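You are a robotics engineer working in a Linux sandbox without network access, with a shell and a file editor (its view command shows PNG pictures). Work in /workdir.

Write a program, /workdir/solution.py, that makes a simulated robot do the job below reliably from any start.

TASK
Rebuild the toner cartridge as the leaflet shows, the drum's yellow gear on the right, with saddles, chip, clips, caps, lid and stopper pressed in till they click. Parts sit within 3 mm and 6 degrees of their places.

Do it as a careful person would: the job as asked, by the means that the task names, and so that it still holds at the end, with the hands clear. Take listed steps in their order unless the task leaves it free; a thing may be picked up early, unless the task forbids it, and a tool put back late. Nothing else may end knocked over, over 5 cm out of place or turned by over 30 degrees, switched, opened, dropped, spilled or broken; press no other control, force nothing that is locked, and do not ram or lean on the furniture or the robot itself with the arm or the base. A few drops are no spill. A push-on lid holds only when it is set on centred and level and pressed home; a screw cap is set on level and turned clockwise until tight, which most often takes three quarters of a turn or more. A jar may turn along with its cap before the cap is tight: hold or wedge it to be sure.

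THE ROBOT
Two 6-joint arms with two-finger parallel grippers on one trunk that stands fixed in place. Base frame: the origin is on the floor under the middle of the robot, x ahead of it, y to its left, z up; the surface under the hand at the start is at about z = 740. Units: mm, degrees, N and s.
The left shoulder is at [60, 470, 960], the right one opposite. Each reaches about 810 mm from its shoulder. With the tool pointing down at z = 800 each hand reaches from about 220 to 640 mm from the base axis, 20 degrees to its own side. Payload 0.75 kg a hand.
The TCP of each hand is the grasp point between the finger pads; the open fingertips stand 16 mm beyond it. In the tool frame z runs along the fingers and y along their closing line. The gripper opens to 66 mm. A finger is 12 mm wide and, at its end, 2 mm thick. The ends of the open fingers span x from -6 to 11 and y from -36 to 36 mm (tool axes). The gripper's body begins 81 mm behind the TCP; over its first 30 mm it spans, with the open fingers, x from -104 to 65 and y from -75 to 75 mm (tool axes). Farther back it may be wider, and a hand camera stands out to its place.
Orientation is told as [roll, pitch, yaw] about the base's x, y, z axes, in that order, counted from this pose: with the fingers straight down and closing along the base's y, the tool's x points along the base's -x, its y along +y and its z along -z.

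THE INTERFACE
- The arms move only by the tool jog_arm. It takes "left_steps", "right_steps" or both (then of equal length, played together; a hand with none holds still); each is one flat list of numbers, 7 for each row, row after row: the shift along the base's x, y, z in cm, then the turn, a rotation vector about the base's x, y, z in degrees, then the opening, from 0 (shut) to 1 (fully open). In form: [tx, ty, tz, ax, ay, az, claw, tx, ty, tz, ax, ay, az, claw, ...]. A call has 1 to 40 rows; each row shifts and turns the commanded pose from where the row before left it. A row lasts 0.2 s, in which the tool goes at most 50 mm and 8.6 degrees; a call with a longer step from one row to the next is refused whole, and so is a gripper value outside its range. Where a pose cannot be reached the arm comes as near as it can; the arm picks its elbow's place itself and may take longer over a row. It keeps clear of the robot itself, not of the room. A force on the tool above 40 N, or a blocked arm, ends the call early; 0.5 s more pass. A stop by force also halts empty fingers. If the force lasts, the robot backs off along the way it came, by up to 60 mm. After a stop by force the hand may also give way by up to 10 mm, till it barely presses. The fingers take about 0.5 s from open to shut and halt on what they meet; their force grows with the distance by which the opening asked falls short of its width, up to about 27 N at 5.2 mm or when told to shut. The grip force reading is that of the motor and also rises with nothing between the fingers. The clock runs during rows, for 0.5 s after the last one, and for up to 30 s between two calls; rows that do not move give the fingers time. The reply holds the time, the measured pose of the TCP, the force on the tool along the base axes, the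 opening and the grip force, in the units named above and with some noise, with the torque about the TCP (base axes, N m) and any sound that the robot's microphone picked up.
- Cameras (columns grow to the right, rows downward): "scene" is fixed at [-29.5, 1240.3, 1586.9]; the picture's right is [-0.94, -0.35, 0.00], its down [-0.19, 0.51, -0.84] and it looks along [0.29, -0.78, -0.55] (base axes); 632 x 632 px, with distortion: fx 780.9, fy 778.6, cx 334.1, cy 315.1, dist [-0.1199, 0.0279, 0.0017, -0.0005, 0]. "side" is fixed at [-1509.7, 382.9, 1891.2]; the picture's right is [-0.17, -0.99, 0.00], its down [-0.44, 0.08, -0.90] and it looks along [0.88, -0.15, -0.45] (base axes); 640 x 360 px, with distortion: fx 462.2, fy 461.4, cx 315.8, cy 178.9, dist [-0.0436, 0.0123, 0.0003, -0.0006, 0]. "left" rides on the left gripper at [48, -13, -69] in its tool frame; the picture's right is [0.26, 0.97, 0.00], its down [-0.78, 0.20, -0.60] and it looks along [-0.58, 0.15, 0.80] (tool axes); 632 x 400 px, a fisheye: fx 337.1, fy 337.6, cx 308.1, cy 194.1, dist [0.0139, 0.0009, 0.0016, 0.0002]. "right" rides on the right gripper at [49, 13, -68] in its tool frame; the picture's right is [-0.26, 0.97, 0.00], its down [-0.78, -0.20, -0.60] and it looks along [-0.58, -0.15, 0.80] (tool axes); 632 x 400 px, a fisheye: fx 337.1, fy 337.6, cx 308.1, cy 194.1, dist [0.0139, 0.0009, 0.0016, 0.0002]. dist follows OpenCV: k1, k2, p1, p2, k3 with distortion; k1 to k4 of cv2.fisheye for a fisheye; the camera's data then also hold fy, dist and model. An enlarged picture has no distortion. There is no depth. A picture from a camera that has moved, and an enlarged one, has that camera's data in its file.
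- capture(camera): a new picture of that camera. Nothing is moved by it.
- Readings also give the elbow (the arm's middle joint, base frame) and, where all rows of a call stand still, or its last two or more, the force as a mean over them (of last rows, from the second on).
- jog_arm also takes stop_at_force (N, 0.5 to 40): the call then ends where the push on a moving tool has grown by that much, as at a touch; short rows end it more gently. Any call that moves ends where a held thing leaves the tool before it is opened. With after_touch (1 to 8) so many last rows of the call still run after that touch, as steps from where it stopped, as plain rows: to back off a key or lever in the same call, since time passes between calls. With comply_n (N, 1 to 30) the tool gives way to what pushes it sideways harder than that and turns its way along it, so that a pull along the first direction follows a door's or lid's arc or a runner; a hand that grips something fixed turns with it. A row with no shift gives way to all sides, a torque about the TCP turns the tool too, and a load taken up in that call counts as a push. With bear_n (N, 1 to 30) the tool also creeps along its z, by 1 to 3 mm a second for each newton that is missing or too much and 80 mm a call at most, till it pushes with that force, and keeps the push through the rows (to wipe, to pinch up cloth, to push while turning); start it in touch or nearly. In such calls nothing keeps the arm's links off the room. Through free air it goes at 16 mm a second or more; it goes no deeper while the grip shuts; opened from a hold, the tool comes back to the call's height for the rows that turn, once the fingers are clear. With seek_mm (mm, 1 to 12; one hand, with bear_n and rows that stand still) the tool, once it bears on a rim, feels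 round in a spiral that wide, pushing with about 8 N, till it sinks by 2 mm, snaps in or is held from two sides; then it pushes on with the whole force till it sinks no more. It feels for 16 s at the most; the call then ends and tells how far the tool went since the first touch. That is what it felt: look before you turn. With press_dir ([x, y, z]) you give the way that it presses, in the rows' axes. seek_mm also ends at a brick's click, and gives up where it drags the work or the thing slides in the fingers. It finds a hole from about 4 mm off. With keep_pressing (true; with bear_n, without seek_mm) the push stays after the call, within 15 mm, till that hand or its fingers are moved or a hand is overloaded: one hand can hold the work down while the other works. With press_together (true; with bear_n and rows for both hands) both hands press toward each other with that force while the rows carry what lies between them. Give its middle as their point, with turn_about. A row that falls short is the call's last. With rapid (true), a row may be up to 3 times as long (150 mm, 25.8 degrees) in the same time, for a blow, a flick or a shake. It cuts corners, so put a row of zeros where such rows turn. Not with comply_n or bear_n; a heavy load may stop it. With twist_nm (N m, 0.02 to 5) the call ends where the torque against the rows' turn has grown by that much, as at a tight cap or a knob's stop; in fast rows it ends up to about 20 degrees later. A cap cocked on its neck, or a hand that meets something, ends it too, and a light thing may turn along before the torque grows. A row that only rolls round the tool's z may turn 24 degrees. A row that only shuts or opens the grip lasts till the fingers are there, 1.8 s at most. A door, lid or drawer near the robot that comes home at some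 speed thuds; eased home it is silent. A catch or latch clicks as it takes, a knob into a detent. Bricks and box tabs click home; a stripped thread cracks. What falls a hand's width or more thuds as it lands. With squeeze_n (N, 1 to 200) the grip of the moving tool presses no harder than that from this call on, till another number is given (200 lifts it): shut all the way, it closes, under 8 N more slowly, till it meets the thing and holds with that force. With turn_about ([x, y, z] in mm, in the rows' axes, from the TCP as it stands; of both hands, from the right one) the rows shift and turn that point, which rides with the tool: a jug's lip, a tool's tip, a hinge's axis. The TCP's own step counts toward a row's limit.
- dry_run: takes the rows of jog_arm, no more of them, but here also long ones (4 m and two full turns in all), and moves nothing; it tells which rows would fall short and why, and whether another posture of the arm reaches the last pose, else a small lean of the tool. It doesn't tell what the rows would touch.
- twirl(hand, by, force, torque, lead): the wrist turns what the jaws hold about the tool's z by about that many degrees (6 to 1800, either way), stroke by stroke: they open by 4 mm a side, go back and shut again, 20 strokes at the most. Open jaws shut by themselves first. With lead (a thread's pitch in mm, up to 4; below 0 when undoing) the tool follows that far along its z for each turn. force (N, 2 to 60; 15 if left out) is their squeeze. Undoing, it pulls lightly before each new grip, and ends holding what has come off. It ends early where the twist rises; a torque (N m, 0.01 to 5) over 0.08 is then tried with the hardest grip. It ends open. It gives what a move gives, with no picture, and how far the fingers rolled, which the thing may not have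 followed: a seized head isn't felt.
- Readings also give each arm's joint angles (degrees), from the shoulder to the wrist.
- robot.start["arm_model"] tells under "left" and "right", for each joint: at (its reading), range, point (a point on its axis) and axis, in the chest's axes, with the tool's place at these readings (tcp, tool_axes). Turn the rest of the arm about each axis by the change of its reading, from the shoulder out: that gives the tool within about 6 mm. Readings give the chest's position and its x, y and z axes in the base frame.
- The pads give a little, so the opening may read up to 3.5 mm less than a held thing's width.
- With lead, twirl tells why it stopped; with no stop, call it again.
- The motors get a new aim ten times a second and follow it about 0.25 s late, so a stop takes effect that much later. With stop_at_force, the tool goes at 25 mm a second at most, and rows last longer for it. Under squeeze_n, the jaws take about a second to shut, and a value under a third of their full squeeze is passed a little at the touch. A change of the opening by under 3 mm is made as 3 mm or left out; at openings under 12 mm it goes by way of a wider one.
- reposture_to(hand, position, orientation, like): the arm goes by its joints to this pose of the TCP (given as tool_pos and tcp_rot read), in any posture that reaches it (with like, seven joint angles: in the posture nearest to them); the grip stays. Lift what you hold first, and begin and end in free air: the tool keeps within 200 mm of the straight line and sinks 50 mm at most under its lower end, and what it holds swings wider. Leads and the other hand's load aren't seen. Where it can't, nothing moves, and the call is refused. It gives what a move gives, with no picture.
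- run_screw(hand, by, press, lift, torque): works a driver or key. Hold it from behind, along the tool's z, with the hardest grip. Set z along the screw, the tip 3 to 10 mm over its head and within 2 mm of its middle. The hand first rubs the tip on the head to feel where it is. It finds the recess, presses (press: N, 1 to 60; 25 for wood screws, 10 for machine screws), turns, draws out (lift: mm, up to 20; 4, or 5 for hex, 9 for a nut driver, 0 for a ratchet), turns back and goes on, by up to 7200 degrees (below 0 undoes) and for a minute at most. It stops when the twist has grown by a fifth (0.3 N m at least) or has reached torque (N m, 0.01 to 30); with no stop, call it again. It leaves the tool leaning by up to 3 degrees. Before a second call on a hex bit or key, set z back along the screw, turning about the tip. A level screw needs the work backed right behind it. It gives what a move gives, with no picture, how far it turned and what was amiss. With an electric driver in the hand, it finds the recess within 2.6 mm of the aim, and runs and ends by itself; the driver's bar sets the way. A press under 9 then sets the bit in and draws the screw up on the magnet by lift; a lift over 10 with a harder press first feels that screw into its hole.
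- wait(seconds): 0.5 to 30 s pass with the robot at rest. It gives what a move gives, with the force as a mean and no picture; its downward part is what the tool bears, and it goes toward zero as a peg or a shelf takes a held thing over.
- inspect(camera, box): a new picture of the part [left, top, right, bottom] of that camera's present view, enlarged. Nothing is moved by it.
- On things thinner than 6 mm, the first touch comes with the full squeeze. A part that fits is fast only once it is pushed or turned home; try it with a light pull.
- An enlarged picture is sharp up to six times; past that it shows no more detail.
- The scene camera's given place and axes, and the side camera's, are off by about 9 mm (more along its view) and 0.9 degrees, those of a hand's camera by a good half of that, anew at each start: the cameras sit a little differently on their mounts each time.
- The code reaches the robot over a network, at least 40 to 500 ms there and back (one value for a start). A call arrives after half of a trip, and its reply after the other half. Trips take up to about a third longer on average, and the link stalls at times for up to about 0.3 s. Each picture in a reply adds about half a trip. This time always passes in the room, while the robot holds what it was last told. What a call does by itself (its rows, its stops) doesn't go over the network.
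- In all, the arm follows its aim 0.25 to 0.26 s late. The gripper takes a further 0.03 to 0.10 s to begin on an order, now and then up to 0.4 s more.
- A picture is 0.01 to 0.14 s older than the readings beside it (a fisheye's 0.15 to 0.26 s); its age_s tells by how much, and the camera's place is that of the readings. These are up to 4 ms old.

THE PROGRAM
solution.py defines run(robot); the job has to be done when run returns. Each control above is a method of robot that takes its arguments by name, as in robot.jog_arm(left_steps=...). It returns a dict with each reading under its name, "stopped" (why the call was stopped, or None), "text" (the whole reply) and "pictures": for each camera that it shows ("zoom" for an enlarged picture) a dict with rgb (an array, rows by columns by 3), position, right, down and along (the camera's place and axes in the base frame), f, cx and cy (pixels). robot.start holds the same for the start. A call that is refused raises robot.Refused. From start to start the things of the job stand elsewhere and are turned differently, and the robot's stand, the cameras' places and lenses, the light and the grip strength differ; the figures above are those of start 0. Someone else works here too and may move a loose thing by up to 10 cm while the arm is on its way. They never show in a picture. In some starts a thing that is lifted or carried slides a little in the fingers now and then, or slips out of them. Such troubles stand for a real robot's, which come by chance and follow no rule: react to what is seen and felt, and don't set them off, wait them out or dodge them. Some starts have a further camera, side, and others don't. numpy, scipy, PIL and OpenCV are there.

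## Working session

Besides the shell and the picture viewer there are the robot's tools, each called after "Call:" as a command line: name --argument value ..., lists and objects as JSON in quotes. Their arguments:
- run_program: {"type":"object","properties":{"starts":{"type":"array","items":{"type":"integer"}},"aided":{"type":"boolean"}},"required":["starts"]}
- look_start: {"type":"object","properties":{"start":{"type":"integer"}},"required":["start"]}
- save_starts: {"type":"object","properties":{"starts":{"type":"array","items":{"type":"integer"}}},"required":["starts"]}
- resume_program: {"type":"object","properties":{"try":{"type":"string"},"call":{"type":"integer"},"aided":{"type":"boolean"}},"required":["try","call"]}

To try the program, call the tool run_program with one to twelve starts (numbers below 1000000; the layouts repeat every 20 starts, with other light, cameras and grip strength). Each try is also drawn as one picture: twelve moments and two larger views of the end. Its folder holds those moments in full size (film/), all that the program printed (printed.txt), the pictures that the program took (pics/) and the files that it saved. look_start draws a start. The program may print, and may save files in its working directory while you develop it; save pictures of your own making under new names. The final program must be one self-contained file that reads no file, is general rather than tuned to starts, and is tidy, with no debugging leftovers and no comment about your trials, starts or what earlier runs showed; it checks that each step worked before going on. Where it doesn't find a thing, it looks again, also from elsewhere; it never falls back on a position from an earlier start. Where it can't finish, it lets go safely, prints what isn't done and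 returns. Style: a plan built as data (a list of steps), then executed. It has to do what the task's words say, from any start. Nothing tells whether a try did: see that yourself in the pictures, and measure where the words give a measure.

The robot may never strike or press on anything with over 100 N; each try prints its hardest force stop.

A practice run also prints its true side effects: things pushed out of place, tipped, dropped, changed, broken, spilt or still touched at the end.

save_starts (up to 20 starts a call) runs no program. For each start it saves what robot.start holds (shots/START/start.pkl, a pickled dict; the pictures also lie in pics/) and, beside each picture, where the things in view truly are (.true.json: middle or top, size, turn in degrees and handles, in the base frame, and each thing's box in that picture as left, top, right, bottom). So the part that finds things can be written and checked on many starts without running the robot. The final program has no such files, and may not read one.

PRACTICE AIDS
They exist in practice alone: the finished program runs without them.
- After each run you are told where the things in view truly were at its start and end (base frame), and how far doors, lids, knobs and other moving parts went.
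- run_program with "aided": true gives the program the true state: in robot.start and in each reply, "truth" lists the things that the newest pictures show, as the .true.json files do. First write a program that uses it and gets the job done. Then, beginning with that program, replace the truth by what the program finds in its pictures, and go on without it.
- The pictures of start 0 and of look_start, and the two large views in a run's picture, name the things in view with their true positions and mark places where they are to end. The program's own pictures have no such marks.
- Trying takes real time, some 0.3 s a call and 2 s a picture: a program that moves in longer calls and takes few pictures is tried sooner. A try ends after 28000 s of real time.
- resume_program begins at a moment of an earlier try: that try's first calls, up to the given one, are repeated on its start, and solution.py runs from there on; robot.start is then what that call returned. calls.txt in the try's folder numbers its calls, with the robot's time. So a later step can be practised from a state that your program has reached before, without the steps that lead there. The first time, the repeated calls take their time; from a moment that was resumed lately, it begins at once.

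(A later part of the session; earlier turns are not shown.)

```bash
cd /workdir; cat dev/src/50_vision* dev/src/60_rig*
```

```text
# ---------------------------------------------------------------- seeing

# How each paint looks in a light of middling strength.
PAINTS = {
    'table': (208, 186, 152), 'shade': (156, 138, 110), 'floor': (135, 122, 106), 'wood': (197, 160, 114),
    'black': (74, 70, 67), 'white': (255, 248, 235), 'grey': (188, 183, 175), 'blue': (95, 124, 174),
    'green': (90, 135, 92), 'teal': (66, 166, 133), 'yellow': (235, 208, 100), 'amber': (226, 179, 110),
    'orange': (245, 147, 63), 'red': (213, 90, 76), 'brown': (120, 96, 77),
}


def tone(rgb):
    """Brightness, red over green and green over blue, as logarithms."""
    return np.log(rgb + 3).astype('f4') @ np.array([(1 / 3, 1, 0), (1 / 3, -1, 1), (1 / 3, 0, -1)], 'f4')


def exposed(paint, light):
    """How a paint comes out in a picture: what is too bright washes out."""
    rgb = light * PAINTS[paint]
    return np.minimum(rgb + (255 - rgb) * np.clip(rgb.max(-1, keepdims=True) / 232 - 1.1, 0, 1), 255)


def lighting(rgb):
    """The light's strength and colour over a picture, judged by the bare table in it."""
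    level, cast = rgb[..., 2:] / PAINTS['table'][2], np.ones(3)
    for tolerance in (0.15, 0.08, 0.05):
        bare = (np.abs(tone(rgb) - tone(exposed('table', level * cast)))[..., 1:] < tolerance).all(2) & (level[..., 0] > 0.55)
        plain = bare & (rgb.max(2) < 250)
        if plain.sum() > 60:
            cast = np.median((rgb / level.clip(0.1))[plain], 0) / PAINTS['table']
    usual = np.median(level[bare]) if bare.sum() > 60 else 1.0
    weight, total = (cv2.GaussianBlur(bare * values, (0, 0), 4) for values in (1.0, level[..., 0] - usual))
    return (usual + total / (weight + 0.05))[..., None] * cast


def pixels(lens, local):
    """Where points given in a camera's frame show in its picture."""
    scale = 1 / np.maximum(local[:, 2], 1e-3)
    if lens.get('model') == 'fisheye':
        radius = np.hypot(local[:, 0], local[:, 1]) + 1e-9
        angle = np.arctan2(radius, local[:, 2])
        scale = angle * np.polyval(np.r_[lens['dist'][::-1], 1], angle ** 2) / radius
    return local[:, :2] * scale[:, None] * [lens['f'], lens.get('fy', lens['f'])] + [lens['cx'], lens['cy']]


class View:
    """A camera at a pose, and the bodies that stand in its view."""

    def __init__(self, lens, camera, screens):
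        self.lens, self.camera, self.screens = lens, camera, screens
        self.size = np.array(lens['rgb'].shape[1::-1])

    @property
    def eye(self):
        return self.camera[:3, 3]

    def project(self, points):
        return pixels(self.lens, apply(inv(self.camera), np.atleast_2d(points)))

    def scale(self, point):
        """Pixels to a millimetre at that point."""
        return np.linalg.norm(np.diff(self.project([point, point + self.camera[:3, 0]]), axis=0))

    def sees(self, points, subject=None):
        uv = self.project(points)
        seen = ((uv > 3) & (uv < self.size - 4)).all(1)
        for solid, pose, margin in self.screens:
            if solid is not subject and seen.any() and in_line(self.eye, points[seen], apply(pose, solid.middle), solid.radius + margin):
                back = inv(pose)
                seen[seen] = ~solid.hides(apply(back, self.eye), apply(back, points[seen]), margin)
        return seen


class Shot(View):
    """A view and its picture."""

    @cached_property
    def image(self):
        return cv2.GaussianBlur(np.sqrt(self.lens['rgb'].astype('f4') / 255 + 0.01), (0, 0), 0.8)

    def edges(self, solid, pose, most):
        """The solid's edge points and directions that this picture should show, in the solid's frame."""
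        points, along = solid.outline(apply(inv(pose), self.eye), most)
        seen = self.sees(apply(pose, points), solid)
        return points[seen], along[seen]

    def place(self, points, along, pose):
        """Pixels and normals in the picture of such edge points."""
        uv = self.project(apply(pose, points))
        return uv, unit(self.project(apply(pose, points + 0.05 * along)) - uv) @ [[0, 1], [-1, 0]]

    def offsets(self, uv, normals, reach):
        """How far along each normal the nearest clear edge lies, and how clear it is."""
        steps = np.arange(-reach - 1, reach + 2)
        profile = 0
        for aside in (-2, 0, 2):
            xy = ((uv + aside * normals @ [[0, 1], [-1, 0]])[:, None] + steps[:, None] * normals[:, None]).astype('f4')
            profile = profile + cv2.remap(self.image, xy, None, cv2.INTER_LINEAR, borderMode=cv2.BORDER_REPLICATE) / 3
        slope = np.linalg.norm(profile[:, 2:] - profile[:, :-2], axis=2)
        before, here, after = slope[:, :-2], slope[:, 1:-1], slope[:, 2:]
        score = (here >= before) * (here > after) * (here > 0.012) * np.sqrt(here) * np.exp(-1.4 * (steps[2:-2] / reach) ** 2)
        best = np.arange(len(uv)), score.argmax(1)
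        a, b, c = before[best], here[best], after[best]
        fine = np.clip(0.5 * (a - c) / np.minimum(a - 2 * b + c, -1e-9), -0.5, 0.5)
        return steps[2:-2][best[1]] + fine, (score[best] > 0) * b / (b + 0.036)

    def edge_maps(self, step):
        """Blurred maps, shrunk by step, of the edges that face each of eight directions."""
        small = cv2.GaussianBlur(cv2.resize(self.image, None, fx=1 / step, fy=1 / step, interpolation=cv2.INTER_AREA), (0, 0), 0.6)
        gx, gy = cv2.Sobel(small, -1, 1, 0) / 4, cv2.Sobel(small, -1, 0, 1) / 4
        maps = []
        for angle in np.arange(8) * np.pi / 8:
            c, s = np.float32(np.cos(angle)), np.float32(np.sin(angle))
            g = np.maximum(np.linalg.norm(c * gx + s * gy, axis=2) - 1.5 * np.linalg.norm(c * gy - s * gx, axis=2), 0)
            maps.append(cv2.GaussianBlur(cv2.dilate(g / (g + 0.06), np.ones((3, 3))), (0, 0), 1.0))
        return np.array(maps)

    @cached_property
    def paints(self):
        """For each paint, how likely it is at each pixel."""
        rgb, size = self.image ** 2 * 255, tuple(self.size)
        light, seen, odds = lighting(cv2.resize(rgb, None, fx=1 / 8, fy=1 / 8, interpolation=cv2.INTER_AREA)), tone(rgb), {}
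        for name in PAINTS:
            off = seen - cv2.resize(tone(exposed(name, light)), size)
            off[..., 0] *= name != 'black' or off[..., 0] > 0
            odds[name] = (1 + off ** 2 @ np.array((0.28, 0.07, 0.08), 'f4') ** -2) ** -4
        total = sum(odds.values())
        return {name: value / total for name, value in odds.items()}

    def colour_match(self, solid, pose):
        """How well the picture has the solid's paints where they should be."""
        eye = apply(inv(pose), self.eye)
        shown = np.flatnonzero((unit(eye - solid.skin) * solid.normals).sum(1) > 0.4)
        shares = []
        for paint in set(solid.paints[shown]) - {None}:
            points = solid.skin[thinned(shown[solid.paints[shown] == paint], 150)]
            points = apply(pose, points[~solid.hides(eye, points)])
            u, v = self.project(points[self.sees(points, solid)]).round().astype(int).T
            shares += [self.paints[paint][v, u].mean()] if len(u) > 3 else []
        return np.mean(shares) if shares else 0.0


def in_line(eye, points, centre, radius):
    rays = points - eye
    share = np.clip(rays @ (centre - eye) / (rays * rays).sum(1), 0, 1)
    return np.linalg.norm(eye + rays * share[:, None] - centre, axis=1).min() < radius


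def moved_about(pose, pivot, step):
    return nudge(shift(pivot), step) @ shift(-pivot) @ pose


# A solid at a guessed pose, from which it may differ by about slack (mm and degrees along the axes).
Model = namedtuple('Model', 'solid pose slack axes', defaults=(np.eye(3),))
CAMERA_SLACK = (2, 2, 2, 0.4, 0.4, 0.4)


def edge_terms(shot, points, along, pose, reach, pivots):
    """For edge points of a posed solid: how they move across their edges with a step about each pivot, how far off
    the picture has them and how clearly, the width and the noise of that search, and their weight."""
    world = apply(pose, points)
    uv, normals = shot.place(points, along, pose)
    scale = shot.scale(world.mean(0))
    noise = 0.5 + 0.1 * scale
    span = int(np.clip(reach * scale, 2 * noise + 2, 30))
    off, clear = shot.offsets(uv, normals, span)
    pull = np.stack([((shot.project(world + 0.01 * e) - uv) * normals).sum(1) * 100 for e in np.eye(3)], 1)
    return ([np.c_[pull, np.radians(np.cross(world - pivot, pull))] for pivot in pivots],
            np.c_[off, clear, np.tile([span / 4, noise, 8 / np.sqrt(len(off))], (len(off), 1))])


def fit_all(models, shots, reach, loose=False):
    """Draw the models' edges onto those in the shots, from up to reach mm off; if loose, the cameras after the first
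    may be a little off too. Returns each model's pose and the share of its edges that was found."""
    centre = apply(models[0].pose, models[0].solid.middle)
    starts = [m.pose @ shift(m.solid.middle) for m in models] + [shift(centre)] * len(shots)
    slacks = [m.slack for m in models] + [np.array(CAMERA_SLACK) * (1 if loose and k else 1e-3) for k in range(len(shots))]
    weigh = block_diag(*[np.kron(np.eye(2), axes.T) / np.asarray(slack, float)[:, None]
                         for axes, slack in zip([m.axes for m in models] + [np.eye(3)] * len(shots), slacks)])
    places, pairs = list(starts), list(product(range(len(models)), range(len(shots))))
    for stage, share in enumerate((1, 0.8, 0.6, 0.4, 0.25, 0.15, 0.1, 0.1)):
        terms = []
        poses = {(m, k): shift(centre) @ inv(places[len(models) + k]) @ places[m] @ shift(-models[m].solid.middle) for m, k in pairs}
        if stage in (0, 4):
            edges = {(m, k): shots[k].edges(models[m].solid, poses[m, k], 900) for m, k in pairs}
        for (m, k), (points, along) in edges.items():
            if len(points) >= 20:
                pulls, rest = edge_terms(shots[k], points, along, poses[m, k], reach * share, [places[m][:3, 3], centre])
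                J = np.zeros((len(points), len(places), 6))
                J[:, m], J[:, len(models) + k] = pulls[0], -pulls[1]
                terms.append(np.c_[J.reshape(len(J), -1), rest, np.full(len(J), m)])
        if not terms:
            return [(m.pose, 0.0) for m in models]
        terms = np.concatenate(terms)
        J, (off, clear, width, noise, weight, owner) = terms[:, :-6], terms[:, -6:].T
        back = weigh @ np.ravel([step_between(place, start) for place, start in zip(places, starts)])
        step = np.zeros(len(back))
        for _ in range(5):
            w = clear * weight / noise ** 2 / (1 + ((off - J @ step) / width) ** 2) / 4
            step = np.linalg.solve((J.T * w) @ J + weigh.T @ weigh, (J.T * w) @ off + weigh.T @ back)
        places = [nudge(place, s) for place, s in zip(places, step.reshape(-1, 6))]
    found = (np.abs(off - J @ step) < noise + 0.2) * np.minimum(2 * clear, 1) * weight
    return [(place @ shift(-model.solid.middle), found[owner == m].sum() / (weight[owner == m].sum() + 1e-9))
            for m, (model, place) in enumerate(zip(models, places))]


def fit(solid, pose, shots, slack, reach):
    return fit_all([Model(solid, pose, slack)], shots, reach)[0]


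def best_fit(model, guesses, shots, reach):
    """The best of the fits from the model's own pose and from other guesses; its own wins a near tie."""
    fits = [fit_all([model._replace(pose=pose)], shots, reach)[0] for pose in [model.pose, *guesses]]
    LOG('      fits', np.array([found for _, found in fits]))
    return fits[np.argmax([found + 0.03 * (k == 0) for k, (_, found) in enumerate(fits)])]


def slide(solid, guesses, shot, reach, normal=Z):
    """Shift each guessed pose by up to reach mm in a plane to where its edges match best; the best come first."""
    shown, _ = shot.edges(solid, guesses[0], 100)
    scale = min(shot.scale(apply(guesses[0], shown.mean(0) if len(shown) else solid.middle)), 30)
    step = max(2, round(scale * (2.0 if solid.radius > 50 else 0.8)))
    span = int(np.ceil(reach * scale / step))
    maps = shot.edge_maps(step)
    windows = np.lib.stride_tricks.sliding_window_view(
        np.pad(maps, ((0, 0), (span, span), (span, span)), constant_values=0.15), (2 * span + 1,) * 2, (1, 2))
    results = []
    for pose in guesses:
        points, along = shot.edges(solid, pose, 150 + int(solid.radius))
        if len(points) >= 20:
            uv, normals = shot.place(points, along, pose)
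            facing = np.round(np.arctan2(normals[:, 1], normals[:, 0]) / (np.pi / 8)).astype(int) % 8
            u, v = np.minimum(uv // step, np.array(maps.shape[:0:-1]) - 1).astype(int).T
            match = windows[facing, v, u].mean(0)
            wanted = (np.array(np.unravel_index(match.argmax(), match.shape))[::-1] - span) * step
            centre = apply(pose, points.mean(0))
            pull = (shot.project(centre + np.eye(3)) - shot.project(centre)).T
            results.append((match.max(), shift(np.linalg.solve(np.r_[pull, [normal]], np.r_[wanted, 0])) @ pose))
    return [pose for _, pose in sorted(results, key=lambda result: -result[0])]


CELL, CORNER, CELLS = 2.5, np.array([150, -600.0]), (256, 480)


def table_cells(height):
    return np.c_[np.indices(CELLS).reshape(2, -1).T * CELL + CORNER, np.full(np.prod(CELLS), height)]


def chart(shots, height, paints, known=()):
    """The table from above, at a height: how likely each paint is in each cell, the known bodies left out."""
    cells = table_cells(height)
    sums, weights = np.zeros((len(paints), *CELLS), 'f4'), np.full(CELLS, 1e-6, 'f4')
    for shot in shots:
        free = np.ones(shot.size[::-1], 'f4')
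        for solid, pose, _ in known:
            uv = shot.project(apply(pose, solid.probes))
            u, v = uv[((uv >= 0) & (uv < shot.size)).all(1)].astype(int).T
            free[v, u] = 0
        free = cv2.erode(free, np.ones((7, 7)))
        coarse = cells.reshape(*CELLS, 3)[2::4, 2::4]
        seen = shot.sees(coarse.reshape(-1, 3)).reshape(coarse.shape[:2]).astype('u1')
        nearness = (300 / np.linalg.norm(coarse - shot.eye, axis=2)) ** 6
        weight = (cv2.erode(seen, np.ones((3, 3))) * nearness).repeat(4, 0).repeat(4, 1)
        uv = shot.project(cells).reshape(*CELLS, 2).astype('f4')
        sums += np.array([cv2.remap(shot.paints[name] * free, uv, None, cv2.INTER_LINEAR) for name in paints]) * weight
        weights += weight
    return dict(zip(paints, sums / (weights + 0.01)))


def sightings(solid, rest, shots, count, known=(), allowed=True):
    """The poses at which the shots look most like this solid in this rest, with their scores."""
    eye = apply(inv(rest), Z * 1e4)
    top = np.flatnonzero(((solid.normals @ rest[2, :3]) > 0.6) & solid.paints.astype(bool))
    top = top[~solid.hides(eye, solid.skin[top])]
    points, paints = apply(rest, solid.skin[top]), solid.paints[top]
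    names, areas = np.unique(paints, return_counts=True)
    samples = [(name, p[:2], share / min(area, 40)) for name, area, share in zip(names, areas, areas ** 0.3 / (areas ** 0.3).sum())
               for p in points[paints == name][np.random.default_rng(0).permutation(area)[:40]]]
    half = np.abs(apply(rest, solid.corners)[:, :2]).max(0) + 9
    samples += [(names[areas.argmax()], half * (s, k)[::order], -1 / 40)
                for s in np.linspace(-1, 1, 10) for k in (-1, 1) for order in (1, -1)]
    pad = int(np.linalg.norm(half) / CELL) + 2
    maps = {name: np.pad(m, pad) for name, m in chart(shots, points[:, 2].mean() - 2, names, known).items()}
    best, yaws = np.full(CELLS, -1.0, 'f4'), np.zeros(CELLS)
    for yaw in np.arange(0, 360, np.clip(400 / solid.radius, 3, 45)):
        score, R = np.zeros(CELLS, 'f4'), turn(Z * yaw)[:2, :2]
        for name, point, weight in samples:
            i, j = (R @ point / CELL).round().astype(int) + pad
            score += np.float32(weight) * maps[name][i:i + CELLS[0], j:j + CELLS[1]]
        yaws[score > best] = yaw
        best = np.maximum(best, score)
    found, best = [], np.where(allowed, best, -1)
    for _ in range(count):
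        i, j = np.unravel_index(best.argmax(), CELLS)
        found.append((best[i, j], shift(*(CORNER + CELL * np.array([i, j])), 0) @ turn(Z * yaws[i, j]) @ rest))
        cv2.circle(best, (int(j), int(i)), int(min(half.max(), 40) / CELL), -1, -1)
    return found
# ---------------------------------------------------------------- moving about and looking

FURNITURE = [Body(Solid([piece], 200), np.eye(4)) for piece in (
    box(150, 1000, -1000, 1000, 600, TABLE), box(-400, 175, -700, 700, 600, 840), box(765, 1000, -1000, 1000, 600, 1000))]
UNKNOWN = Body(Solid([prism(1, -400, 400, [(560, TABLE), (800, TABLE), (800, 990), (620, 990)])], 200), np.eye(4))
FOOTPRINT = Solid([box(-132, 132, -61, 58.5, 0, 47), box(-86, -54, -77, -61, 0, 47)], 20)
DOWN = turn(Y * 180)


class Rig:
    """Both arms among the things on the table."""

    def __init__(self, robot, parts):
        self.robot = robot
        self.arms = [Arm(robot, 'left'), Arm(robot, 'right')]
        self.arms[0].twin, self.arms[1].twin = self.arms[::-1]
        self.shell, self.parts = Part('shell'), parts
        self.rack, self.background = Part('rack'), [UNKNOWN]
        self.edge = self.place = None
        self.random = np.random.default_rng(0)

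    def things(self, but=()):
        """The bodies of all that has been found, held things too. What is fitted counts as part of the shell."""
        for arm in self.arms:
            if arm.held:
                arm.held.pose = arm.tool @ inv(arm.grasp)
        return [p.body for p in [self.shell, self.rack, *self.parts] if p.pose is not None and not p.fitted and p not in but]

    def obstacles(self, but=()):
        return FURNITURE + self.background + self.things(but)

    def clear(self, arm, path, margin):
        """Whether the arm, with what it holds, keeps that far from everything along a path of joint angles."""
        other = arm.twin
        around = self.obstacles([arm.held]) + [b._replace(margin=b.margin + 25) for b in other.bodies(other.angles, other.gap)]
        for q in path:
            movers = arm.bodies(q, max(arm.gap, arm.opening))
            if arm.held:
                load = Body(arm.held.solid, arm.forward(q) @ inv(arm.grasp))
                if touches([load], movers[3:]):
                    return False
                movers.append(load)
            if touches(movers, around, margin):
                return False
        return True

    def route(self, arm, goal):
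        """A path of joint angles through free air to a tool pose, or None."""
        start, end = arm.angles, arm.solve(goal)
        for rise, fall in ((0, 0), (6, 6), (0, 12), (12, 0), (12, 12), (22, 22), (35, 35)):
            stops = [start, *([start - np.eye(6)[1] * rise] if rise else []), *([end - np.eye(6)[1] * fall] if fall else []), end]
            legs = list(zip(stops, stops[1:]))
            checks = [q for a, b in legs for q in arm.sweep(a, b, 18)]
            away = [q for q in checks if np.abs(q - start).max() > 2.5]
            if min(q[1] for q in stops) > LOWEST[1] - 5 and self.clear(arm, away[::4] + away, 7):
                return [q for a, b in legs for q in arm.sweep(a, b, 20 if arm.held else 32)]

    def travel(self, arm, goal):
        path = self.route(arm, goal)
        if path is None and not self.parked(arm.twin):
            self.park(arm.twin)
            path = self.route(arm, goal)
        if path is None:
            raise Trouble('there is no free way for the %s arm' % arm.hand)
        arm.follow(path)

    def parking(self, arm):
        return shift(300, -450 * arm.side, 960) @ DOWN

    def parked(self, arm):
        return np.linalg.norm(step_between(arm.tool, self.parking(arm))) < 40

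    def park(self, arm):
        if not self.parked(arm):
            path = self.route(arm, self.parking(arm))
            arm.follow(path or arm.sweep(arm.angles, arm.angles - np.eye(6)[1] * 15) + arm.sweep(
                arm.angles - np.eye(6)[1] * 15, arm.solve(self.parking(arm))))

    def screens(self, arm, tool, but):
        """What may stand in the view of an arm's camera."""
        other = arm.twin
        others = [b._replace(margin=b.margin + 3) for b in other.bodies(other.angles, other.gap)]
        return fingers(tool, arm.gap, 1.5) + others + [b._replace(margin=0.7) for b in self.things(but)]

    def shoot(self, arm, points=None, but=()):
        """A picture from an arm's camera, enlarged to take in the points if there are any; but: what is looked at."""
        camera = arm.tool @ arm.mount
        if points is None:
            picture = self.robot.capture(camera=arm.hand)['pictures'][arm.hand]
        else:
            size = np.array(arm.lens['rgb'].shape[1::-1])
            uv = np.clip(pixels(arm.lens, apply(inv(camera), points)), 0, size)
            least = max(105, 60 * arm.lens['f'] / np.linalg.norm(np.mean(points, 0) - camera[:3, 3]))
            half = np.minimum(max(np.ptp(uv, axis=0).max(), least), size) / 2
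            middle = np.clip((uv.min(0) + uv.max(0)) / 2, half, size - half)
            frame = [int(v) for v in (*(middle - half), *(middle + half))]
            picture = self.robot.inspect(camera=arm.hand, box=frame)['pictures']['zoom']
        return Shot(picture, camera, self.screens(arm, arm.tool, but))

    def viewpoints(self, arm, target, distances, leans):
        """Tool poses within reach whose camera has the target in front of it, with their strain."""
        ray = apply(arm.mount @ turn(X * 11), Z) - arm.mount[:3, 3]
        spins = about(Z, 20) @ turn(X * 180) @ upright(ray) @ shift(-arm.mount[:3, 3])
        poses = np.concatenate([shift(target) @ turn(Z * side) @ turn(Y * lean) @ shift(Z * distance) @ spins
                                for distance in distances for lean in leans for side in range(0, 360, 30 if lean else 360)])
        strain = arm.strain(poses)
        return poses[strain < np.inf], strain[strain < np.inf]

    def share_seen(self, arm, tool, points, but):
        view = View(arm.lens, tool @ arm.mount, self.screens(arm, tool, but))
        return view.sees(points).mean()

    def face(self, arms, points, distances, leans, but=(), dislike=None, enough=0.95):
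        """Bring one of the arms to where its camera sees the points; returns that arm, or None."""
        target, options = points.mean(0), []
        for arm in arms:
            poses, cost = self.viewpoints(arm, target, distances, leans)
            cost += np.abs(arm.solve(poses) - arm.angles) @ [1, 1, 1, 1, 1, 0.5] / 400
            cost += dislike(arm, poses) if dislike else 0
            options += [(c, arm, pose) for c, pose in zip(cost, poses)]
        options.sort(key=lambda option: option[0])
        for need in (enough, 0.75 * enough, 0.4 * enough):
            for _, arm, pose in options[:400]:
                if self.share_seen(arm, pose, points, but) >= need and self.clear(arm, [arm.solve(pose)], 25):
                    self.travel(arm, pose)
                    return arm
```

```bash
cd /workdir; cat dev/src/70_senses*
```

```text
# ---------------------------------------------------------------- calibrating and finding

# The shell's pose in the frame of an arm's camera, at these joint readings.
Sight = namedtuple('Sight', 'arm reading local')
WORKTOP = np.array([(180, -580), (740, 580)])


def grid_over(middle, half_x, half_y):
    return middle + np.array([(x * half_x, y * half_y, 0) for x in (-1, 0, 1) for y in (-1, 0, 1)])


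def bounds(solid, pose, margin=0.0):
    return apply(pose, list(product(*zip(solid.low - margin, solid.high + margin))))


def flat(pose):
    """The pose set level on the table."""
    return shift(*pose[:2, 3], TABLE) @ turn(Z * heading(pose[:, 0]))


class Senses(Rig):
    """The rig, able to learn its own errors and to find the things."""

    def measure_mount(self, arm):
        """Find where the camera truly sits on the hand, from the look of the fingers."""
        edges = FingerEdges(arm.gap)
        for attempt in range(4):
            tool = arm.tool
            shot = self.shoot(arm, apply(tool, edges.rows[::8, :3]))
            shot.screens = []
            ray = unit(apply(tool, edges.middle) - shot.eye)
            guesses = slide(edges, [shift(ray * d) @ tool for d in range(-15, 16, 3)], shot, 16, ray)
            seen, found = max((fit(edges, pose, [shot], (9, 9, 9, 0.4, 0.4, 0.4), 2.5) for pose in guesses[:3]),
                              key=lambda result: result[1])
            LOG('mount', arm.hand, found, (inv(seen) @ shot.camera)[:3, 3] - arm.mount[:3, 3])
            if found > 0.75:
                arm.mount = arm.seen_mount = inv(seen) @ shot.camera
                return
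            self.travel(arm, shift(60, 70 * arm.side, 0) @ tool)
        raise Trouble('the %s camera does not show the fingers' % arm.hand)

    def scan(self, low, high, times):
        """Wide pictures that show each spot of this stretch of the table so many times, as far as they can."""
        def spots(pitch):
            return np.array([(low[0] + (high[0] - low[0]) * u, low[1] + (high[1] - low[1]) * v, TABLE)
                             for u in spaced(high[0] - low[0], pitch) for v in spaced(high[1] - low[1], pitch)])

        cells, options, shots = spots(30), [], []
        for arm, spot in product(self.arms, spots(130)):
            poses, strain = self.viewpoints(arm, spot, (330,), (0, 20))
            for pose in self.random.permutation(poses[strain < 1])[:14]:
                view = View(arm.lens, pose @ arm.mount, fingers(pose, FULL_GAP, 4))
                options.append((arm, pose, view.sees(cells) & (unit(view.eye - cells)[:, 2] > 0.68)))
        wanted, chosen = np.full(len(cells), times), []
        while options and len(chosen) < 14:
            arm, pose, seen = options.pop(np.argmax([(wanted[seen] ** 2).sum() for _, _, seen in options]))
            if (wanted[seen] ** 2).sum() < max(2, len(cells) / 60):
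                break
            if not touches(arm.bodies(arm.solve(pose), FULL_GAP), self.obstacles(), 20):
                wanted = np.maximum(wanted - seen, 0)
                chosen.append((arm, pose))
        for arm in self.arms:
            for pose in sorted((pose for a, pose in chosen if a is arm), key=lambda pose: arm.solve(pose)[5]):
                self.travel(arm, pose)
                shots.append(self.shoot(arm, but=[self.shell, self.rack, *self.parts]))
            self.park(arm)
        return shots

    def shell_in(self, shot, guesses, doubt):
        """The shell's pose as one shot has it when the camera's own is doubt mm off, and how well it fits."""
        solid = self.shell.solid
        ray = unit(apply(guesses[0], solid.middle) - shot.eye)
        spread = (-1, -0.5, 0, 0.5, 1) if doubt > 6 else (0,)
        guesses = [shift(ray * far * doubt / 2) @ moved_about(pose, apply(pose, solid.middle), np.r_[0, 0, 0, ray * roll * doubt / 7])
                   for pose in guesses for far in spread for roll in spread]
        fits = [fit(solid, pose, [shot], (20, 20, 20, 5, 5, 5), 5) for pose in slide(solid, guesses, shot, doubt + 5, ray)[:4]]
        pose, _ = max(fits, key=lambda result: result[1], default=(guesses[0], 0))
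        return fit(solid, pose, [shot], (20, 20, 20, 5, 5, 5), 2.5)

    def shell_anywhere(self, arm):
        """Find the shell wherever it stands in the view of an arm's camera."""
        shell = self.shell
        _, pose = sightings(shell.solid, shell.kind.rests[0], [self.shoot(arm, but=[shell])], 1)[0]
        shot = self.shoot(arm, bounds(shell.solid, pose, 25))
        flipped = moved_about(pose, apply(pose, shell.solid.middle), np.r_[0, 0, 0, 0, 0, 180])
        return max((self.shell_in(shot, [guess], 35) for guess in (pose, flipped)), key=lambda result: result[1])

    def calibrate(self):
        """Find the joints' offsets and the shell, from pictures of the shell in many postures."""
        shell, (left, right), sights = self.shell, self.arms, []
        for arm in self.arms:
            self.park(arm)
        for arm in self.arms:
            self.measure_mount(arm)
        shell.pose = None
        shell.pose = sightings(shell.solid, shell.kind.rests[0], self.scan((330, -300), (680, 300), 1), 1)[0][1]
        for arm, wanted in ((left, 7), (right, 7), (left, 8)):
            failed = []
            while (good := sum(sight.arm is arm for sight in sights)) < wanted:
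                def sameness(arm, poses):
                    postures = failed + [sight.reading for sight in sights if sight.arm is arm]
                    gaps = [np.linalg.norm((arm.solve(poses) - q) / (25, 30, 40, 45, 40, 90), axis=1) for q in postures]
                    return sum(4 * np.exp(-gap ** 2 / 3) for gap in gaps)

                self.face([arm], apply(shell.pose, grid_over(Z * 25, 110, 45)), (240, 300), (0, 20, 35, 48) if good else (0, 20, 30),
                          [shell], sameness, 0.75)
                shot = self.shoot(arm, bounds(shell.solid, shell.pose, 10 if good > 2 else 30))
                pose, found = self.shell_in(shot, [shell.pose], (45, 30, 20, 10)[min(good, 3)]) if sights else (None, 0)
                if found < 0.5:
                    pose, found = self.shell_anywhere(arm)
                LOG('calib', arm.hand, found, arm.angles, step_between(shell.pose, pose))
                if found < 0.5:
                    failed.append(arm.reading)
                    if len(failed) > 4:
                        raise Trouble('the %s camera cannot make out the shell' % arm.hand)
                    continue
                sights.append(Sight(arm, arm.reading, inv(shot.camera) @ pose))
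                if self.solve_offsets(sights, pose) > 6:
                    raise Trouble('the shell has been moved')
            self.park(arm)

    def solve_offsets(self, sights, latest):
        """Set the joint offsets, the cameras' slight turns and the shell's pose that explain the sights best.
        Returns the worst misfit in mm."""
        def unpack(x):
            errors = {arm: (e[:6], moved_about(arm.seen_mount, FingerEdges.middle, np.r_[0, 0, 0, e[6:]]))
                      for arm, e in zip(self.arms, x[3:].reshape(2, 9))}
            return shift(x[0], x[1], TABLE) @ turn(Z * x[2]), errors

        def misfits(pose, errors):
            return np.array([step_between(pose, arm.forward(reading + errors[arm][0]) @ errors[arm][1] @ local)
                             for arm, reading, local in sights])

        def residuals(x):
            seen = misfits(*unpack(x)) / (0.7, 0.7, 0.7, 0.25, 0.25, 0.2)
            soften = (1 + (seen ** 2).sum(1, keepdims=True) / 12) ** -0.35
            return np.r_[(seen * soften).ravel(), x[3:] / np.tile((0.6, 0.8, 0.8, 2, 2, 3, 0.2, 0.2, 0.2), 2)]

        start = np.r_[latest[:2, 3], heading(latest[:, 0]), np.ravel([np.r_[arm.offset, 0, 0, 0] for arm in self.arms])]
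        self.shell.pose, errors = unpack(least_squares(residuals, start).x)
        for arm in self.arms:
            arm.aim = arm.aim + errors[arm][0] - arm.offset
            arm.offset, arm.mount = errors[arm]
        LOG('  solved', [a.offset for a in self.arms], np.linalg.norm(misfits(self.shell.pose, errors)[:, :3], axis=1).max(), np.sqrt((misfits(self.shell.pose, errors) ** 2).mean(0)))
        return np.linalg.norm(misfits(self.shell.pose, errors)[:, :3], axis=1).max()

    def survey(self):
        """Find the table's edge, the rack, the parts, and whatever else stands at the back."""
        shots = self.scan(*WORKTOP, 2)
        DUMP('survey', shots)
        view = chart(shots, TABLE, ['table', 'shade'])
        bare = np.median(view['table'][:80, 60:-60], axis=1)
        self.edge = CORNER[0] + CELL * (3 + np.argmax(np.cumsum(0.4 - bare)))
        self.background = [UNKNOWN._replace(pose=shift(self.shell.middle[0] - 480, 0, 0))]
        _, self.rack.pose = sightings(self.rack.solid, self.rack.kind.rests[0], shots, 1)[0]
        self.rack.pose, found = fit(self.rack.solid, self.rack.pose, shots, (8, 8, 0.1, 0.05, 0.05, 4), 10)
        LOG('edge', self.edge, 'rack', self.rack.middle, found)
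        for part in self.parts[::-1]:
            if part.kind.long:
                self.search(part, shots)
        self.outline_background(view['table'] + view['shade'] < 0.4)
        for part in self.parts:
            if not part.kind.long:
                self.search(part, shots)

    def outline_background(self, covered):
        """What covers the back of the table and is no thing of the job is kept clear of, as a wall."""
        cells = table_cells(TABLE + 2)
        for solid, pose, _ in self.things():
            local = apply(inv(pose), cells)
            covered &= ((local < solid.low - 28) | (local > solid.high + 28)).any(1).reshape(CELLS)
        crowded = covered.reshape(CELLS[0] // 8, 8, -1, 8).mean((1, 3)) > 0.45
        corners = [(x, y) for x, y in CORNER + 8 * CELL * np.argwhere(crowded) if x > 520 and abs(y) < 480]
        fronts = {y: min(x for x, beside in corners if abs(beside - y) < 30) for _, y in corners}
        pieces = [prism(1, y, y + 20, [(x - 10, TABLE), (900, TABLE), (900, 990), (x + 40, 990)]) for y, x in fronts.items()]
        self.background = [Body(Solid(pieces, 200), np.eye(4))] if pieces else []
        LOG('background', {int(y): int(x) for y, x in sorted(fronts.items())[::3]})

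    def search(self, part, shots):
        """Look closely at the likeliest places in these shots till the part is found there."""
        kind, part.pose = part.kind, None
        cells = table_cells(TABLE + 2)
        allowed = (cells[:, 0] > self.edge) & (cells[:, 0] < 760) & (np.abs(cells[:, 1]) < 580)
        for solid, pose, _ in [] if kind.long else self.background:
            allowed[allowed] = solid.depth(apply(inv(pose), cells[allowed])) > 20
        known = self.things([self.rack])
        candidates = [s for rest in kind.rests[:2] for s in sightings(kind.solid, rest, shots, 4, known, allowed.reshape(CELLS))]
        tried = []
        for score, pose in sorted(candidates, key=lambda candidate: -candidate[0]):
            if kind.long:
                pose = self.laid(kind, pose, shots)
            middle = apply(pose, kind.solid.middle)
            if score > 0.08 and len(tried) < 4 and all(np.linalg.norm(middle - t) > 12 for t in tried):
                tried.append(middle)
                part.pose = pose
                LOG('candidate', kind.name, score, middle)
                if self.examine(part):
                    part.sure = True
                    return True
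                part.pose = None
        return False

    def examine(self, part):
        """Take a close look at where the part should lie; whether it is there."""
        long = part.kind.long
        arm = self.face(self.arms, bounds(part.solid, part.pose, 2 if long else 12), (260, 320) if long else (170, 210),
                        (0, 15, 30) if long else (20, 32), [part], enough=0.85 if long else 0.99)
        return arm is not None and self.recognise(part, self.shoot(arm, bounds(part.solid, part.pose, 20), [part]), 14)

    def recognise(self, part, shot, reach, anyhow=True):
        """Fit the part to a shot as it lay or, if it may lie anyhow, in the way of lying that fits best."""
        kind, solid = part.kind, part.solid
        turned = [moved_about(part.pose, part.middle, np.r_[0, 0, 0, 0, 0, a]) for a in (0, -3, 3, 180, 177, 183)]
        groups = [turned[:3], turned[3:]] if kind.long else [turned[:1]] + [
            [shift(*part.middle[:2], 0) @ pose for pose in kind.turnings(rest, 140 / solid.radius)] for rest in kind.rests]
        slack = (5, 5, 0.4, 0.15, 0.15, 3 if kind.long else 8)
        results = [fit(solid, part.pose, [shot], slack, 3)]
        for guesses in groups if anyhow else groups[:1]:
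            results += [fit(solid, pose, [shot], slack, 4 if kind.long else 2)
                        for pose in slide(solid, guesses, shot, reach)[:1 if kind.long else 4]]
        found, colour, pose = max(((found, shot.colour_match(solid, pose), pose) for pose, found in results),
                                  key=lambda result: result[0] + 0.6 * result[1])
        LOG('  recognise', kind.name, found, colour, apply(pose, solid.middle), pose[2, :3], round(heading(pose[:, 0])), np.sort([r[1] for r in results])[::-1][:6])
        DUMP('recognise', (kind.name, shot, part.pose, pose))
        if found > (0.45 if kind.long or not anyhow else 0.6) and (colour > 0.15 or found > 0.65 and not anyhow):
            part.pose = pose
            return True
        return False

    def laid(self, kind, pose, shots):
        """Fit a long part to wide shots. A roller lies on the rack or on the table, or leans from one to the other."""
        if kind.rolls:
            pose, _ = fit(kind.solid, pose, shots, (8, 8, 6, 3, 3, 3), 8)
            over = (np.abs(apply(inv(self.rack.pose) @ pose, np.outer(np.linspace(-110, 110, 11), X))[:, :2]) < (87, 106)).all(1)
            if over.any() and over.sum() < 6:
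                return pose
            pose = shift(*pose[:2, 3], 0) @ turn(Z * heading(pose[:, 0])) @ kind.rests[int(over.any())]
        return fit(kind.solid, pose, shots, (8, 8, 0.1, 0.05, 0.05, 3), 8)[0]

    def locate(self, part):
        """Find a part again: round about where it was, then all over the table."""
        near = [] if part.pose is None else [np.clip(part.middle[:2] + np.outer((-1, 1), np.full(2, 110 + part.solid.radius)), *WORKTOP)]
        if not any(self.search(part, self.scan(*stretch, 2)) for stretch in [*near, WORKTOP]):
            raise Trouble('the %s is nowhere to be seen' % part.name)

    def find_shell(self):
        """Take a close look at the shell where it should stand or, failing that, where wide pictures suggest."""
        shell = self.shell
        for attempt in range(3):
            if attempt:
                shell.pose = sightings(shell.solid, shell.kind.rests[0], self.scan((250, -330), (680, 330), 1), 1)[0][1]
            shell.pose = flat(shell.pose)
            arm = self.face(self.arms, apply(shell.pose, grid_over(Z * 25, 120, 55)), (260, 320), (0, 15, 30) if attempt else (0, 15), [shell])
            if arm:
                pose, found = (self.shell_anywhere(arm) if attempt else
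                               self.shell_in(self.shoot(arm, bounds(shell.solid, shell.pose, 20)), [shell.pose], 10))
                LOG('find shell', found, step_between(shell.pose, pose))
                if found > 0.5:
                    shell.pose, shell.sure = flat(pose), True
                    return
        raise Trouble('the shell is nowhere to be seen')

    def catch_up(self):
        """Find whatever may not be where it was last seen."""
        if not self.shell.sure:
            self.find_shell()
        for part in self.parts:
            if not part.sure and not part.fitted:
                self.locate(part)
```

```bash
cd /workdir; cat dev/src/75_planner* dev/src/90_plan*; cat dev/t8.py dev/devlog.py dev/ed.py
```

```text
# ---------------------------------------------------------------- choosing how to take a thing and where to leave it

PLAY, BACK, LIFT = 7.0, 45.0, 50.0
TRANSFER_COST = 1.5

Grasps = namedtuple('Grasps', 'poses tips widths costs')
# An arm takes a thing at one pose and leaves it at another; grasp is the tool's pose in the thing's frame.
Transfer = namedtuple('Transfer', 'arm grasp width start end final')


@cache
def grasps_of(kind):
    """All the ways to hold a kind of thing: poses and fingertip corners by symmetry and grasp."""
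    poses, widths, costs = [], [], []
    angles = 7.5 * (np.arange(-6, 7) if kind.long else np.arange(48))
    for (middle, closing, width), angle, (depth, shallow) in product(kind.grips, angles, ((0, 0.5), (2, 0.25), (4.5, 0.05), (8, 0))):
        tip = shift(middle) @ turn(Z * 90 * closing[0]) @ turn(Y * (180 + angle)) @ shift(Z * depth)
        for pose in tip @ TWICE @ shift(-3, 0, -16):
            if (depth > 2 or not kind.long) and not touches(fingers(pose @ shift(Z * 1.2), width + 1), [Body(kind.solid, np.eye(4))]):
                poses.append(pose)
                widths.append(width)
                costs.append(shallow + (middle[0] / 70) ** 2 + 0.2 * (width != kind.grips[0][2]))
    corners = np.array([[(x, k * (width + PLAY) / 2, 16, 1) for x in (-1.8, 7.8) for k in (-1, 1)] for width in widths])
    poses = kind.same[:, None] @ np.array(poses)
    return Grasps(poses, poses[..., :3, :] @ corners.transpose(0, 2, 1), widths, np.array(costs))


class Stand:
    """A pose at which a thing may be taken or left, and what each hold (an arm and a grasp) costs there."""

    def __init__(self, arms, kind, pose, around, tight=False, detour=0.0):
        self.arms, self.pose, self.around, self.tight = arms, pose, around, tight
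        self.grasps, self.checked = grasps_of(kind), set()
        up = pose[2, :3]
        lean = np.degrees(np.arccos(np.clip(-self.grasps.poses[..., :3, 2] @ up, -1, 1)))
        usable = (lean < 56) & ((up @ self.grasps.tips).min(-1) + pose[2, 3] > TABLE + 1.2)
        tools = pose @ self.grasps.poses[usable]
        glance = np.degrees(np.arccos(np.clip(tools[:, 2, :3] @ (0.47, 0, -0.88), -1, 1)))
        awkward = (1.0 if tight else 0.6) * ((lean[usable] / 45) ** 2 + np.maximum(glance / 35 - 1.2, 0) ** 2)
        self.costs = np.full((len(arms), *usable.shape), np.inf, 'f4')
        for arm, costs in zip(arms, self.costs):
            strains = arm.strain(np.array([tools, shift(Z * LIFT) @ tools, tools @ shift(-Z * BACK)]))
            costs[usable] = awkward + (1, 0.2, 0.2) @ strains
        self.costs += self.grasps.costs + detour / 2000
        self.best = self.costs.min(1).ravel()

    def shun(self, transfers):
        """Make holds dear that are like those of these transfers."""
        for transfer in transfers:
            apart = np.linalg.norm((self.grasps.poses - transfer.grasp) / (1, 1, 1, 30), axis=(-2, -1)).min(0)
            self.costs[self.arms.index(transfer.arm)] += np.exp(-(apart / 0.6) ** 2)
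        self.best = self.costs.min(1).ravel()

    def choice(self, hold):
        """The indices of the arm, the best symmetry and the grasp."""
        k, g = divmod(hold, len(self.grasps.widths))
        return k, self.costs[k, :, g].argmin(), g

    def confirm(self, hold):
        """Whether the hand has room for that hold; if it has not, the choice is struck out."""
        k, s, g = self.choice(hold)
        play, near = (2, 0.3) if self.tight else (PLAY, 1)
        arm, tool, gap = self.arms[k], self.pose @ self.grasps.poses[s, g], self.grasps.widths[g] + play
        ways = [(shift(-Z * 1.5 * self.tight) @ tool, near), (tool @ shift(-Z * 12), near), (shift(Z * 12) @ tool, near),
                (tool @ shift(-Z * BACK), 8), (shift(Z * LIFT) @ tool, 8)]
        if (k, s, g) in self.checked or not any(touches(arm.bodies(arm.solve(pose), gap), self.around, margin) for pose, margin in ways):
            self.checked.add((k, s, g))
            return True
        self.costs[k, s, g] = np.inf
        self.best[hold] = self.costs[k, :, g].min()
        return False


def cheapest_chain(start, spots, end, direct):
    """The cost and the (stand, hold) pairs of the best way from start to end, over two spots at most."""
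    table = np.array([spot.best for spot in spots])
    while True:
        onward, links = [end.best], []
        for _ in range(2 if spots else 0):
            take = table + onward[-1]
            leave = table + (take.min(1) + TRANSFER_COST)[:, None]
            onward.append(leave.min(0))
            links.append((leave, take))
        totals = start.best + np.array(onward)
        totals[0] += 0 if direct else np.inf
        stops, hold = np.unravel_index(totals.argmin(), totals.shape)
        if totals.min() == np.inf:
            return np.inf, []
        chain, visited = [(start, hold)], []
        for leave, take in links[:stops][::-1]:
            k = leave[:, hold].argmin()
            chain += [(spots[k], hold), (spots[k], take[k].argmin())]
            hold = take[k].argmin()
            visited.append(k)
        chain.append((end, hold))
        if all(stand.confirm(hold) for stand, hold in chain[::-1]):
            return totals.min(), chain
        for k in visited:
            table[k] = spots[k].best


class Planner(Senses):
    """The rig, able to work out how a thing gets to its place."""

    def workplace(self):
        """Where the shell should stand for both arms to reach all of it; as it is, if that is nearly as good."""
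        def cost(place):
            track = self.track(place)
            ends = [self.rack, *(part for part in self.parts if part.kind.long and not part.fitted)]
            return (((place[0, 3] - max(405, self.edge + 125)) / 25) ** 2 + (place[1, 3] / 50) ** 2
                    + sum(20 if part is self.rack else 4 for part in ends if touches([part.body], track, 8)))

        pose = self.shell.pose
        facing = 90 * np.sign(heading(pose[:, 0]))
        best = min((shift(x, y, TABLE) @ turn(Z * facing) for x in range(400, 451, 10) if x > self.edge + 100
                    for y in range(-110, 111, 10)), key=cost)
        return pose if cost(pose) + ((heading(pose[:, 0]) - facing) / 10) ** 2 < cost(best) + 2 else best

    def track(self, place):
        """The room that the shell sweeps on its way to a place."""
        step = step_between(self.shell.pose, place)
        return [Body(FOOTPRINT, nudge(self.shell.pose, step * share)) for share in np.linspace(0, 1, 4)]

    def spots(self, part):
        """Poses on the free table at which a part may be put down."""
        kind, around = part.kind, self.things([part]) + self.background + self.track(self.place)
        cells = np.array([(x, y, TABLE + 3) for x in np.arange(self.edge + 28, 600, 15) for y in range(-480, 481, 15)
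                          if np.hypot(x - 60, abs(y) - 470) < 680])
        room = np.min([solid.depth(apply(inv(pose), cells)) for solid, pose, _ in around], 0)
        chosen = []
        for k in np.argsort(-np.minimum(room, 40) + np.abs(cells[:, 1]) / 20):
            if room[k] > 28 and len(chosen) < 30 and all(np.linalg.norm(cells[k] - other) > 50 for other in chosen):
                chosen.append(cells[k])
        rests = kind.rests[:1 if kind.long else 2]
        poses = [shift(*cell[:2], 0) @ pose for cell in chosen for rest in rests for pose in kind.turnings(rest, 22.5)]
        return [pose for pose in poses if bounds(part.solid, pose)[:, 0].min() > self.edge + 10
                and not touches([Body(part.solid, pose)], around, 15)]

    def next_transfer(self, part, direct=True):
        """The first transfer on the best way from where a part lies to its seat."""
        kind, shell = part.kind, self.place
        around = self.obstacles([part])
        start = Stand(self.arms, kind, part.pose, around, tight=touches([part.body], [Body(FOOTPRINT, self.shell.pose)]))
        end = Stand(self.arms, kind, shift(Z * part.drop) @ shell @ part.seat, around if direct else FURNITURE + [Body(self.shell.solid, shell)], tight=True)
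        for stand in (start, end):
            stand.shun(part.failed)
        cost, chain = cheapest_chain(start, [], end, direct)
        if cost > TRANSFER_COST + 1:
            spots = [Stand(self.arms, kind, pose, around, detour=sum(np.linalg.norm((pose - s.pose)[:2, 3]) for s in (start, end)))
                     for pose in self.spots(part)]
            cost, chain = cheapest_chain(start, spots, end, direct)
        if not chain:
            raise Trouble('no grasp takes the %s from where it lies to its place' % kind.name)
        LOG('plan', kind.name, cost, ' '.join('%s(%d,%d,up%d)%d°w%d=%.1f' % ('LR'[s.choice(h)[0]], *s.pose[:2, 3], np.abs(s.pose[2, :3]).argmax(), round(np.degrees(np.arccos(min(1, -(s.pose @ s.grasps.poses[s.choice(h)[1:]])[2, 2])))), s.grasps.widths[s.choice(h)[2]], s.best[h]) for s, h in chain))
        return self.transfer_of(kind, chain)

    def transfer_of(self, kind, chain):
        (start, hold), (end, _) = chain[:2]
        (k, s, g), (_, t, _) = start.choice(hold), end.choice(hold)
        grasp = start.grasps.poses[s, g]
        pose = end.pose @ kind.same[t] @ inv(kind.same[s])
        return Transfer(self.arms[k], grasp, start.grasps.widths[g], start.pose, pose, len(chain) == 2)
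# ---------------------------------------------------------------- the job

Step = namedtuple('Step', 'name action tries')


def leaflet():
    """The parts in the leaflet's order, each with its seat in the shell."""
    return [
        Part('chip', (-69.85, -69.05, 4), entry=8, push=24),
        Part('white saddle', (-108, -27.95, 4), entry=5, push=28),
        Part('blue saddle', (108, -27.95, 4), entry=5, push=28),
        Part('charge roller', (0, -27.95, 16.5), entry=8.5),
        Part('developer roller', (0, 4.15, 27), entry=20),
        Part('drum', (0, -16.9, 32), entry=20, drop=5),
        Part('auger', (0, 39.2, 16), entry=19, drop=6),
        Part('lid', (0, 38.7, 27), entry=5, push=36),
        Part('wiper', (0, -48.5, 29.8), entry=11.2),
        Part('stopper', (85, 38.7, 30), entry=6, push=32),
        Part('cap', (-127.5, -8.35, 40.2), entry=7, push=24),
        Part('cap', (127.5, -8.35, 40.2), entry=7, push=24),
        Part('clip', (-112, -48.5, 31.8), entry=9.2, push=28),
        Part('clip', (112, -48.5, 31.8), entry=9.2, push=28),
        Part('cover', (0, -8.35, 45.8), entry=7.6),
    ]


def plan_for(hands):
    return [Step('calibrate the arms on the shell', hands.calibrate, 3),
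            Step('look the table over', hands.survey, 3),
            *[Step('fit the ' + part.name, partial(hands.install, part), 8) for part in hands.parts],
            Step('draw the hands back', hands.withdraw, 3)]


def succeeds(step, hands):
    """Try a step till it works, recovering after each trouble."""
    for attempt in range(step.tries):
        try:
            if attempt:
                hands.recover()
            step.action()
            return True
        except (Trouble, hands.robot.Refused, np.linalg.LinAlgError) as trouble:
            print('%s: %s' % (step.name, trouble))
    return False


def execute(plan, hands):
    for k, step in enumerate(plan):
        if not succeeds(step, hands):
            succeeds(Step('let go', hands.recover, 3), hands)
            succeeds(plan[-1], hands)
            print('Not done: %s.' % ', '.join(rest.name for rest in plan[k:]))
            return
    print('The cartridge is rebuilt.')


def run(robot):
    hands = Hands(robot, leaflet())
    execute(plan_for(hands), hands)
import builtins
def print(*a):
    LOG('TROUBLE' if ':' in str(a[0]) else 'END', *a)
    if not str(a[0]).startswith('fit'): builtins.print(str(a[0])[:100])
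def run(robot):
    t = time.process_time(); robot = Counted(robot)
    r, first = RESTORE(Hands, robot, zlib.decompress(base64.b85decode(BLOB))) if BLOB else (Hands(robot, leaflet()), 0)
    def wrap(k, step):
        def action():
            LOG('STEP', k, step.name); step.action(); SAVE(r, k + 1)
        return step._replace(action=action)
    plan = [wrap(k, s) for k, s in enumerate(plan_for(r))]
    try: execute(plan[first:LAST + 1] + plan[max(LAST + 1, len(plan) - 1):], r)
    except Exception: LOG('CRASH', traceback.format_exc()[-900:]); builtins.print(traceback.format_exc()[-300:])
    LOG('cpu', time.process_time() - t)
import pickle, time, traceback, os, builtins
np.set_printoptions(precision=2, suppress=True, linewidth=220)
CALLS = [0]
def LOG(*a):
    with open('log.txt', 'a') as f: builtins.print('[%d]' % CALLS[0], *[round(float(x), 2) if isinstance(x, (float, np.floating)) else x for x in a], file=f)
def _plain(o):
    if isinstance(o, View):
        names = {id(k.solid): n for n, k in KINDS.items()}; names.update({id(globals()[n]): n for n in ('FINGER', 'PALM', 'UPPER_LINK', 'FORE_LINK')})
        return dict(shot=True, lens={k: (cv2.imencode('.png', v)[1] if k == 'rgb' else v) for k, v in o.lens.items()}, camera=o.camera, screens=[(names.get(id(b.solid)) or len(b.solid.pieces), b.pose, b.margin) for b in o.screens])
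    return [_plain(x) for x in o] if isinstance(o, (list, tuple)) else o
def DUMP(tag, o):
    with open('dump.pkl', 'ab') as f: pickle.dump((tag, CALLS[0], _plain(o)), f)
class Counted:
    def __init__(s, robot): s.r = robot; s.start = robot.start; s.Refused = robot.Refused
    def __getattr__(s, name):
        def call(**k):
            CALLS[0] += 1
            reply = getattr(s.r, name)(**k)
            said = SAID(reply) if name == 'jog_arm' else None
            if said: LOG('    SAID', said)
            return reply
        return call
def SAID(reply): return [l for l in reply['text'].split('\n') if not l.startswith(('left', 'right', 'time_s', 'chest', 'head'))]
import io, zlib, base64
def _statics():
    d = {('kind', n): k for n, k in KINDS.items()}; d.update({('solid', n): k.solid for n, k in KINDS.items()}); d['unknown'] = UNKNOWN.solid
    return d
def SAVE(rig, step):
    ids = {id(v): k for k, v in _statics().items()}; ids[id(rig.robot)] = 'robot'
    class P(pickle.Pickler):
        def persistent_id(s, o):
            if id(o) in ids: return ids[id(o)]
            if isinstance(o, Solid): return ('pieces', [tuple(p) for p in o.pieces])
            if isinstance(o, np.ndarray) and o.ndim == 3 and o.dtype == 'u1': return ('zeros', o.shape)
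    plain = dict(rig={k: v for k, v in vars(rig).items() if k not in ('arms', 'parts', 'shell', 'rack', 'background', 'under_way')}, background=[tuple(b) for b in rig.background],
                 arms=[{k: v for k, v in vars(a).items() if k not in ('twin', 'held', 'reply')} for a in rig.arms], parts=[(p.pose, p.fitted, p.sure) for p in [rig.shell, rig.rack, *rig.parts]], step=step, calls=CALLS[0])
    b = io.BytesIO(); P(b).dump(plain); open('state%04d.pkl' % CALLS[0], 'wb').write(b.getvalue()); LOG('STATE', step)
def RESTORE(cls, robot, blob):
    class U(pickle.Unpickler):
        def persistent_load(s, k):
            if k == 'robot': return robot
            if k[0] == 'pieces': return Solid([Piece(*p) for p in k[1]], 200)
            if k[0] == 'zeros': return np.zeros(k[1], 'u1')
            return _statics()[k]
    s = U(io.BytesIO(blob)).load(); start = robot.start
    robot.start = dict(pictures=dict(left=None, right=None), **{h + k: v for h in ('left', 'right') for k, v in (('_tcp_rot', [0, 0, 0]), ('_tool_pos', [300, 0, 900]), ('_finger_gap', 66))})
    rig = cls(robot, leaflet()); vars(rig).update(s['rig']); rig.background = [Body(*b) for b in s['background']]
    for a, v in zip(rig.arms, s['arms']): vars(a).update(v)
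    for p, v in zip([rig.shell, rig.rack, *rig.parts], s['parts']): p.pose, p.fitted, p.sure = v
    for p in rig.parts:
        if p.fitted: rig.shell.solid = rig.shell.solid; PIECES = rig.shell.solid.pieces + [q._replace(a=apply(p.seat, q.a), b=apply(p.seat, q.b)) for q in p.solid.pieces]; rig.shell.solid = type('S', (), dict(pieces=PIECES))
    if any(p.fitted for p in rig.parts): rig.shell.solid = Solid(rig.shell.solid.pieces, 1.5)
    for a, v in zip(rig.arms, s['arms']):
        if v.get('aim') is None: a.aim = a.angles
    CALLS[0] = s['calls']; return rig, s['step']
import glob
def _f(f): return glob.glob('/workdir/dev/src/'+f+'*')[0]
def sub(f,a,b):
    f=_f(f); s=open(f).read(); assert s.count(a)==1,(f,a,s.count(a)); open(f,'w').write(s.replace(a,b))
def redef(f,name,text):
    """replace the def/class called name (with its body) by text"""
    import re
    f=_f(f); L=open(f).read().split('\n'); idx=[i for i,l in enumerate(L) if re.match(r'\s*(def|class) '+name+r'\b',l)]; assert len(idx)==1,(name,idx)
    i=idx[0]; ind=len(L[i])-len(L[i].lstrip()); j=i+1
    while j<len(L) and (not L[j].strip() or len(L[j])-len(L[j].lstrip())>ind): j+=1
    while not L[j-1].strip(): j-=1
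    new=text.strip('\n').split('\n') if text.strip() else []
    open(f,'w').write('\n'.join(L[:i]+new+L[j+(0 if new else 1):]))
```

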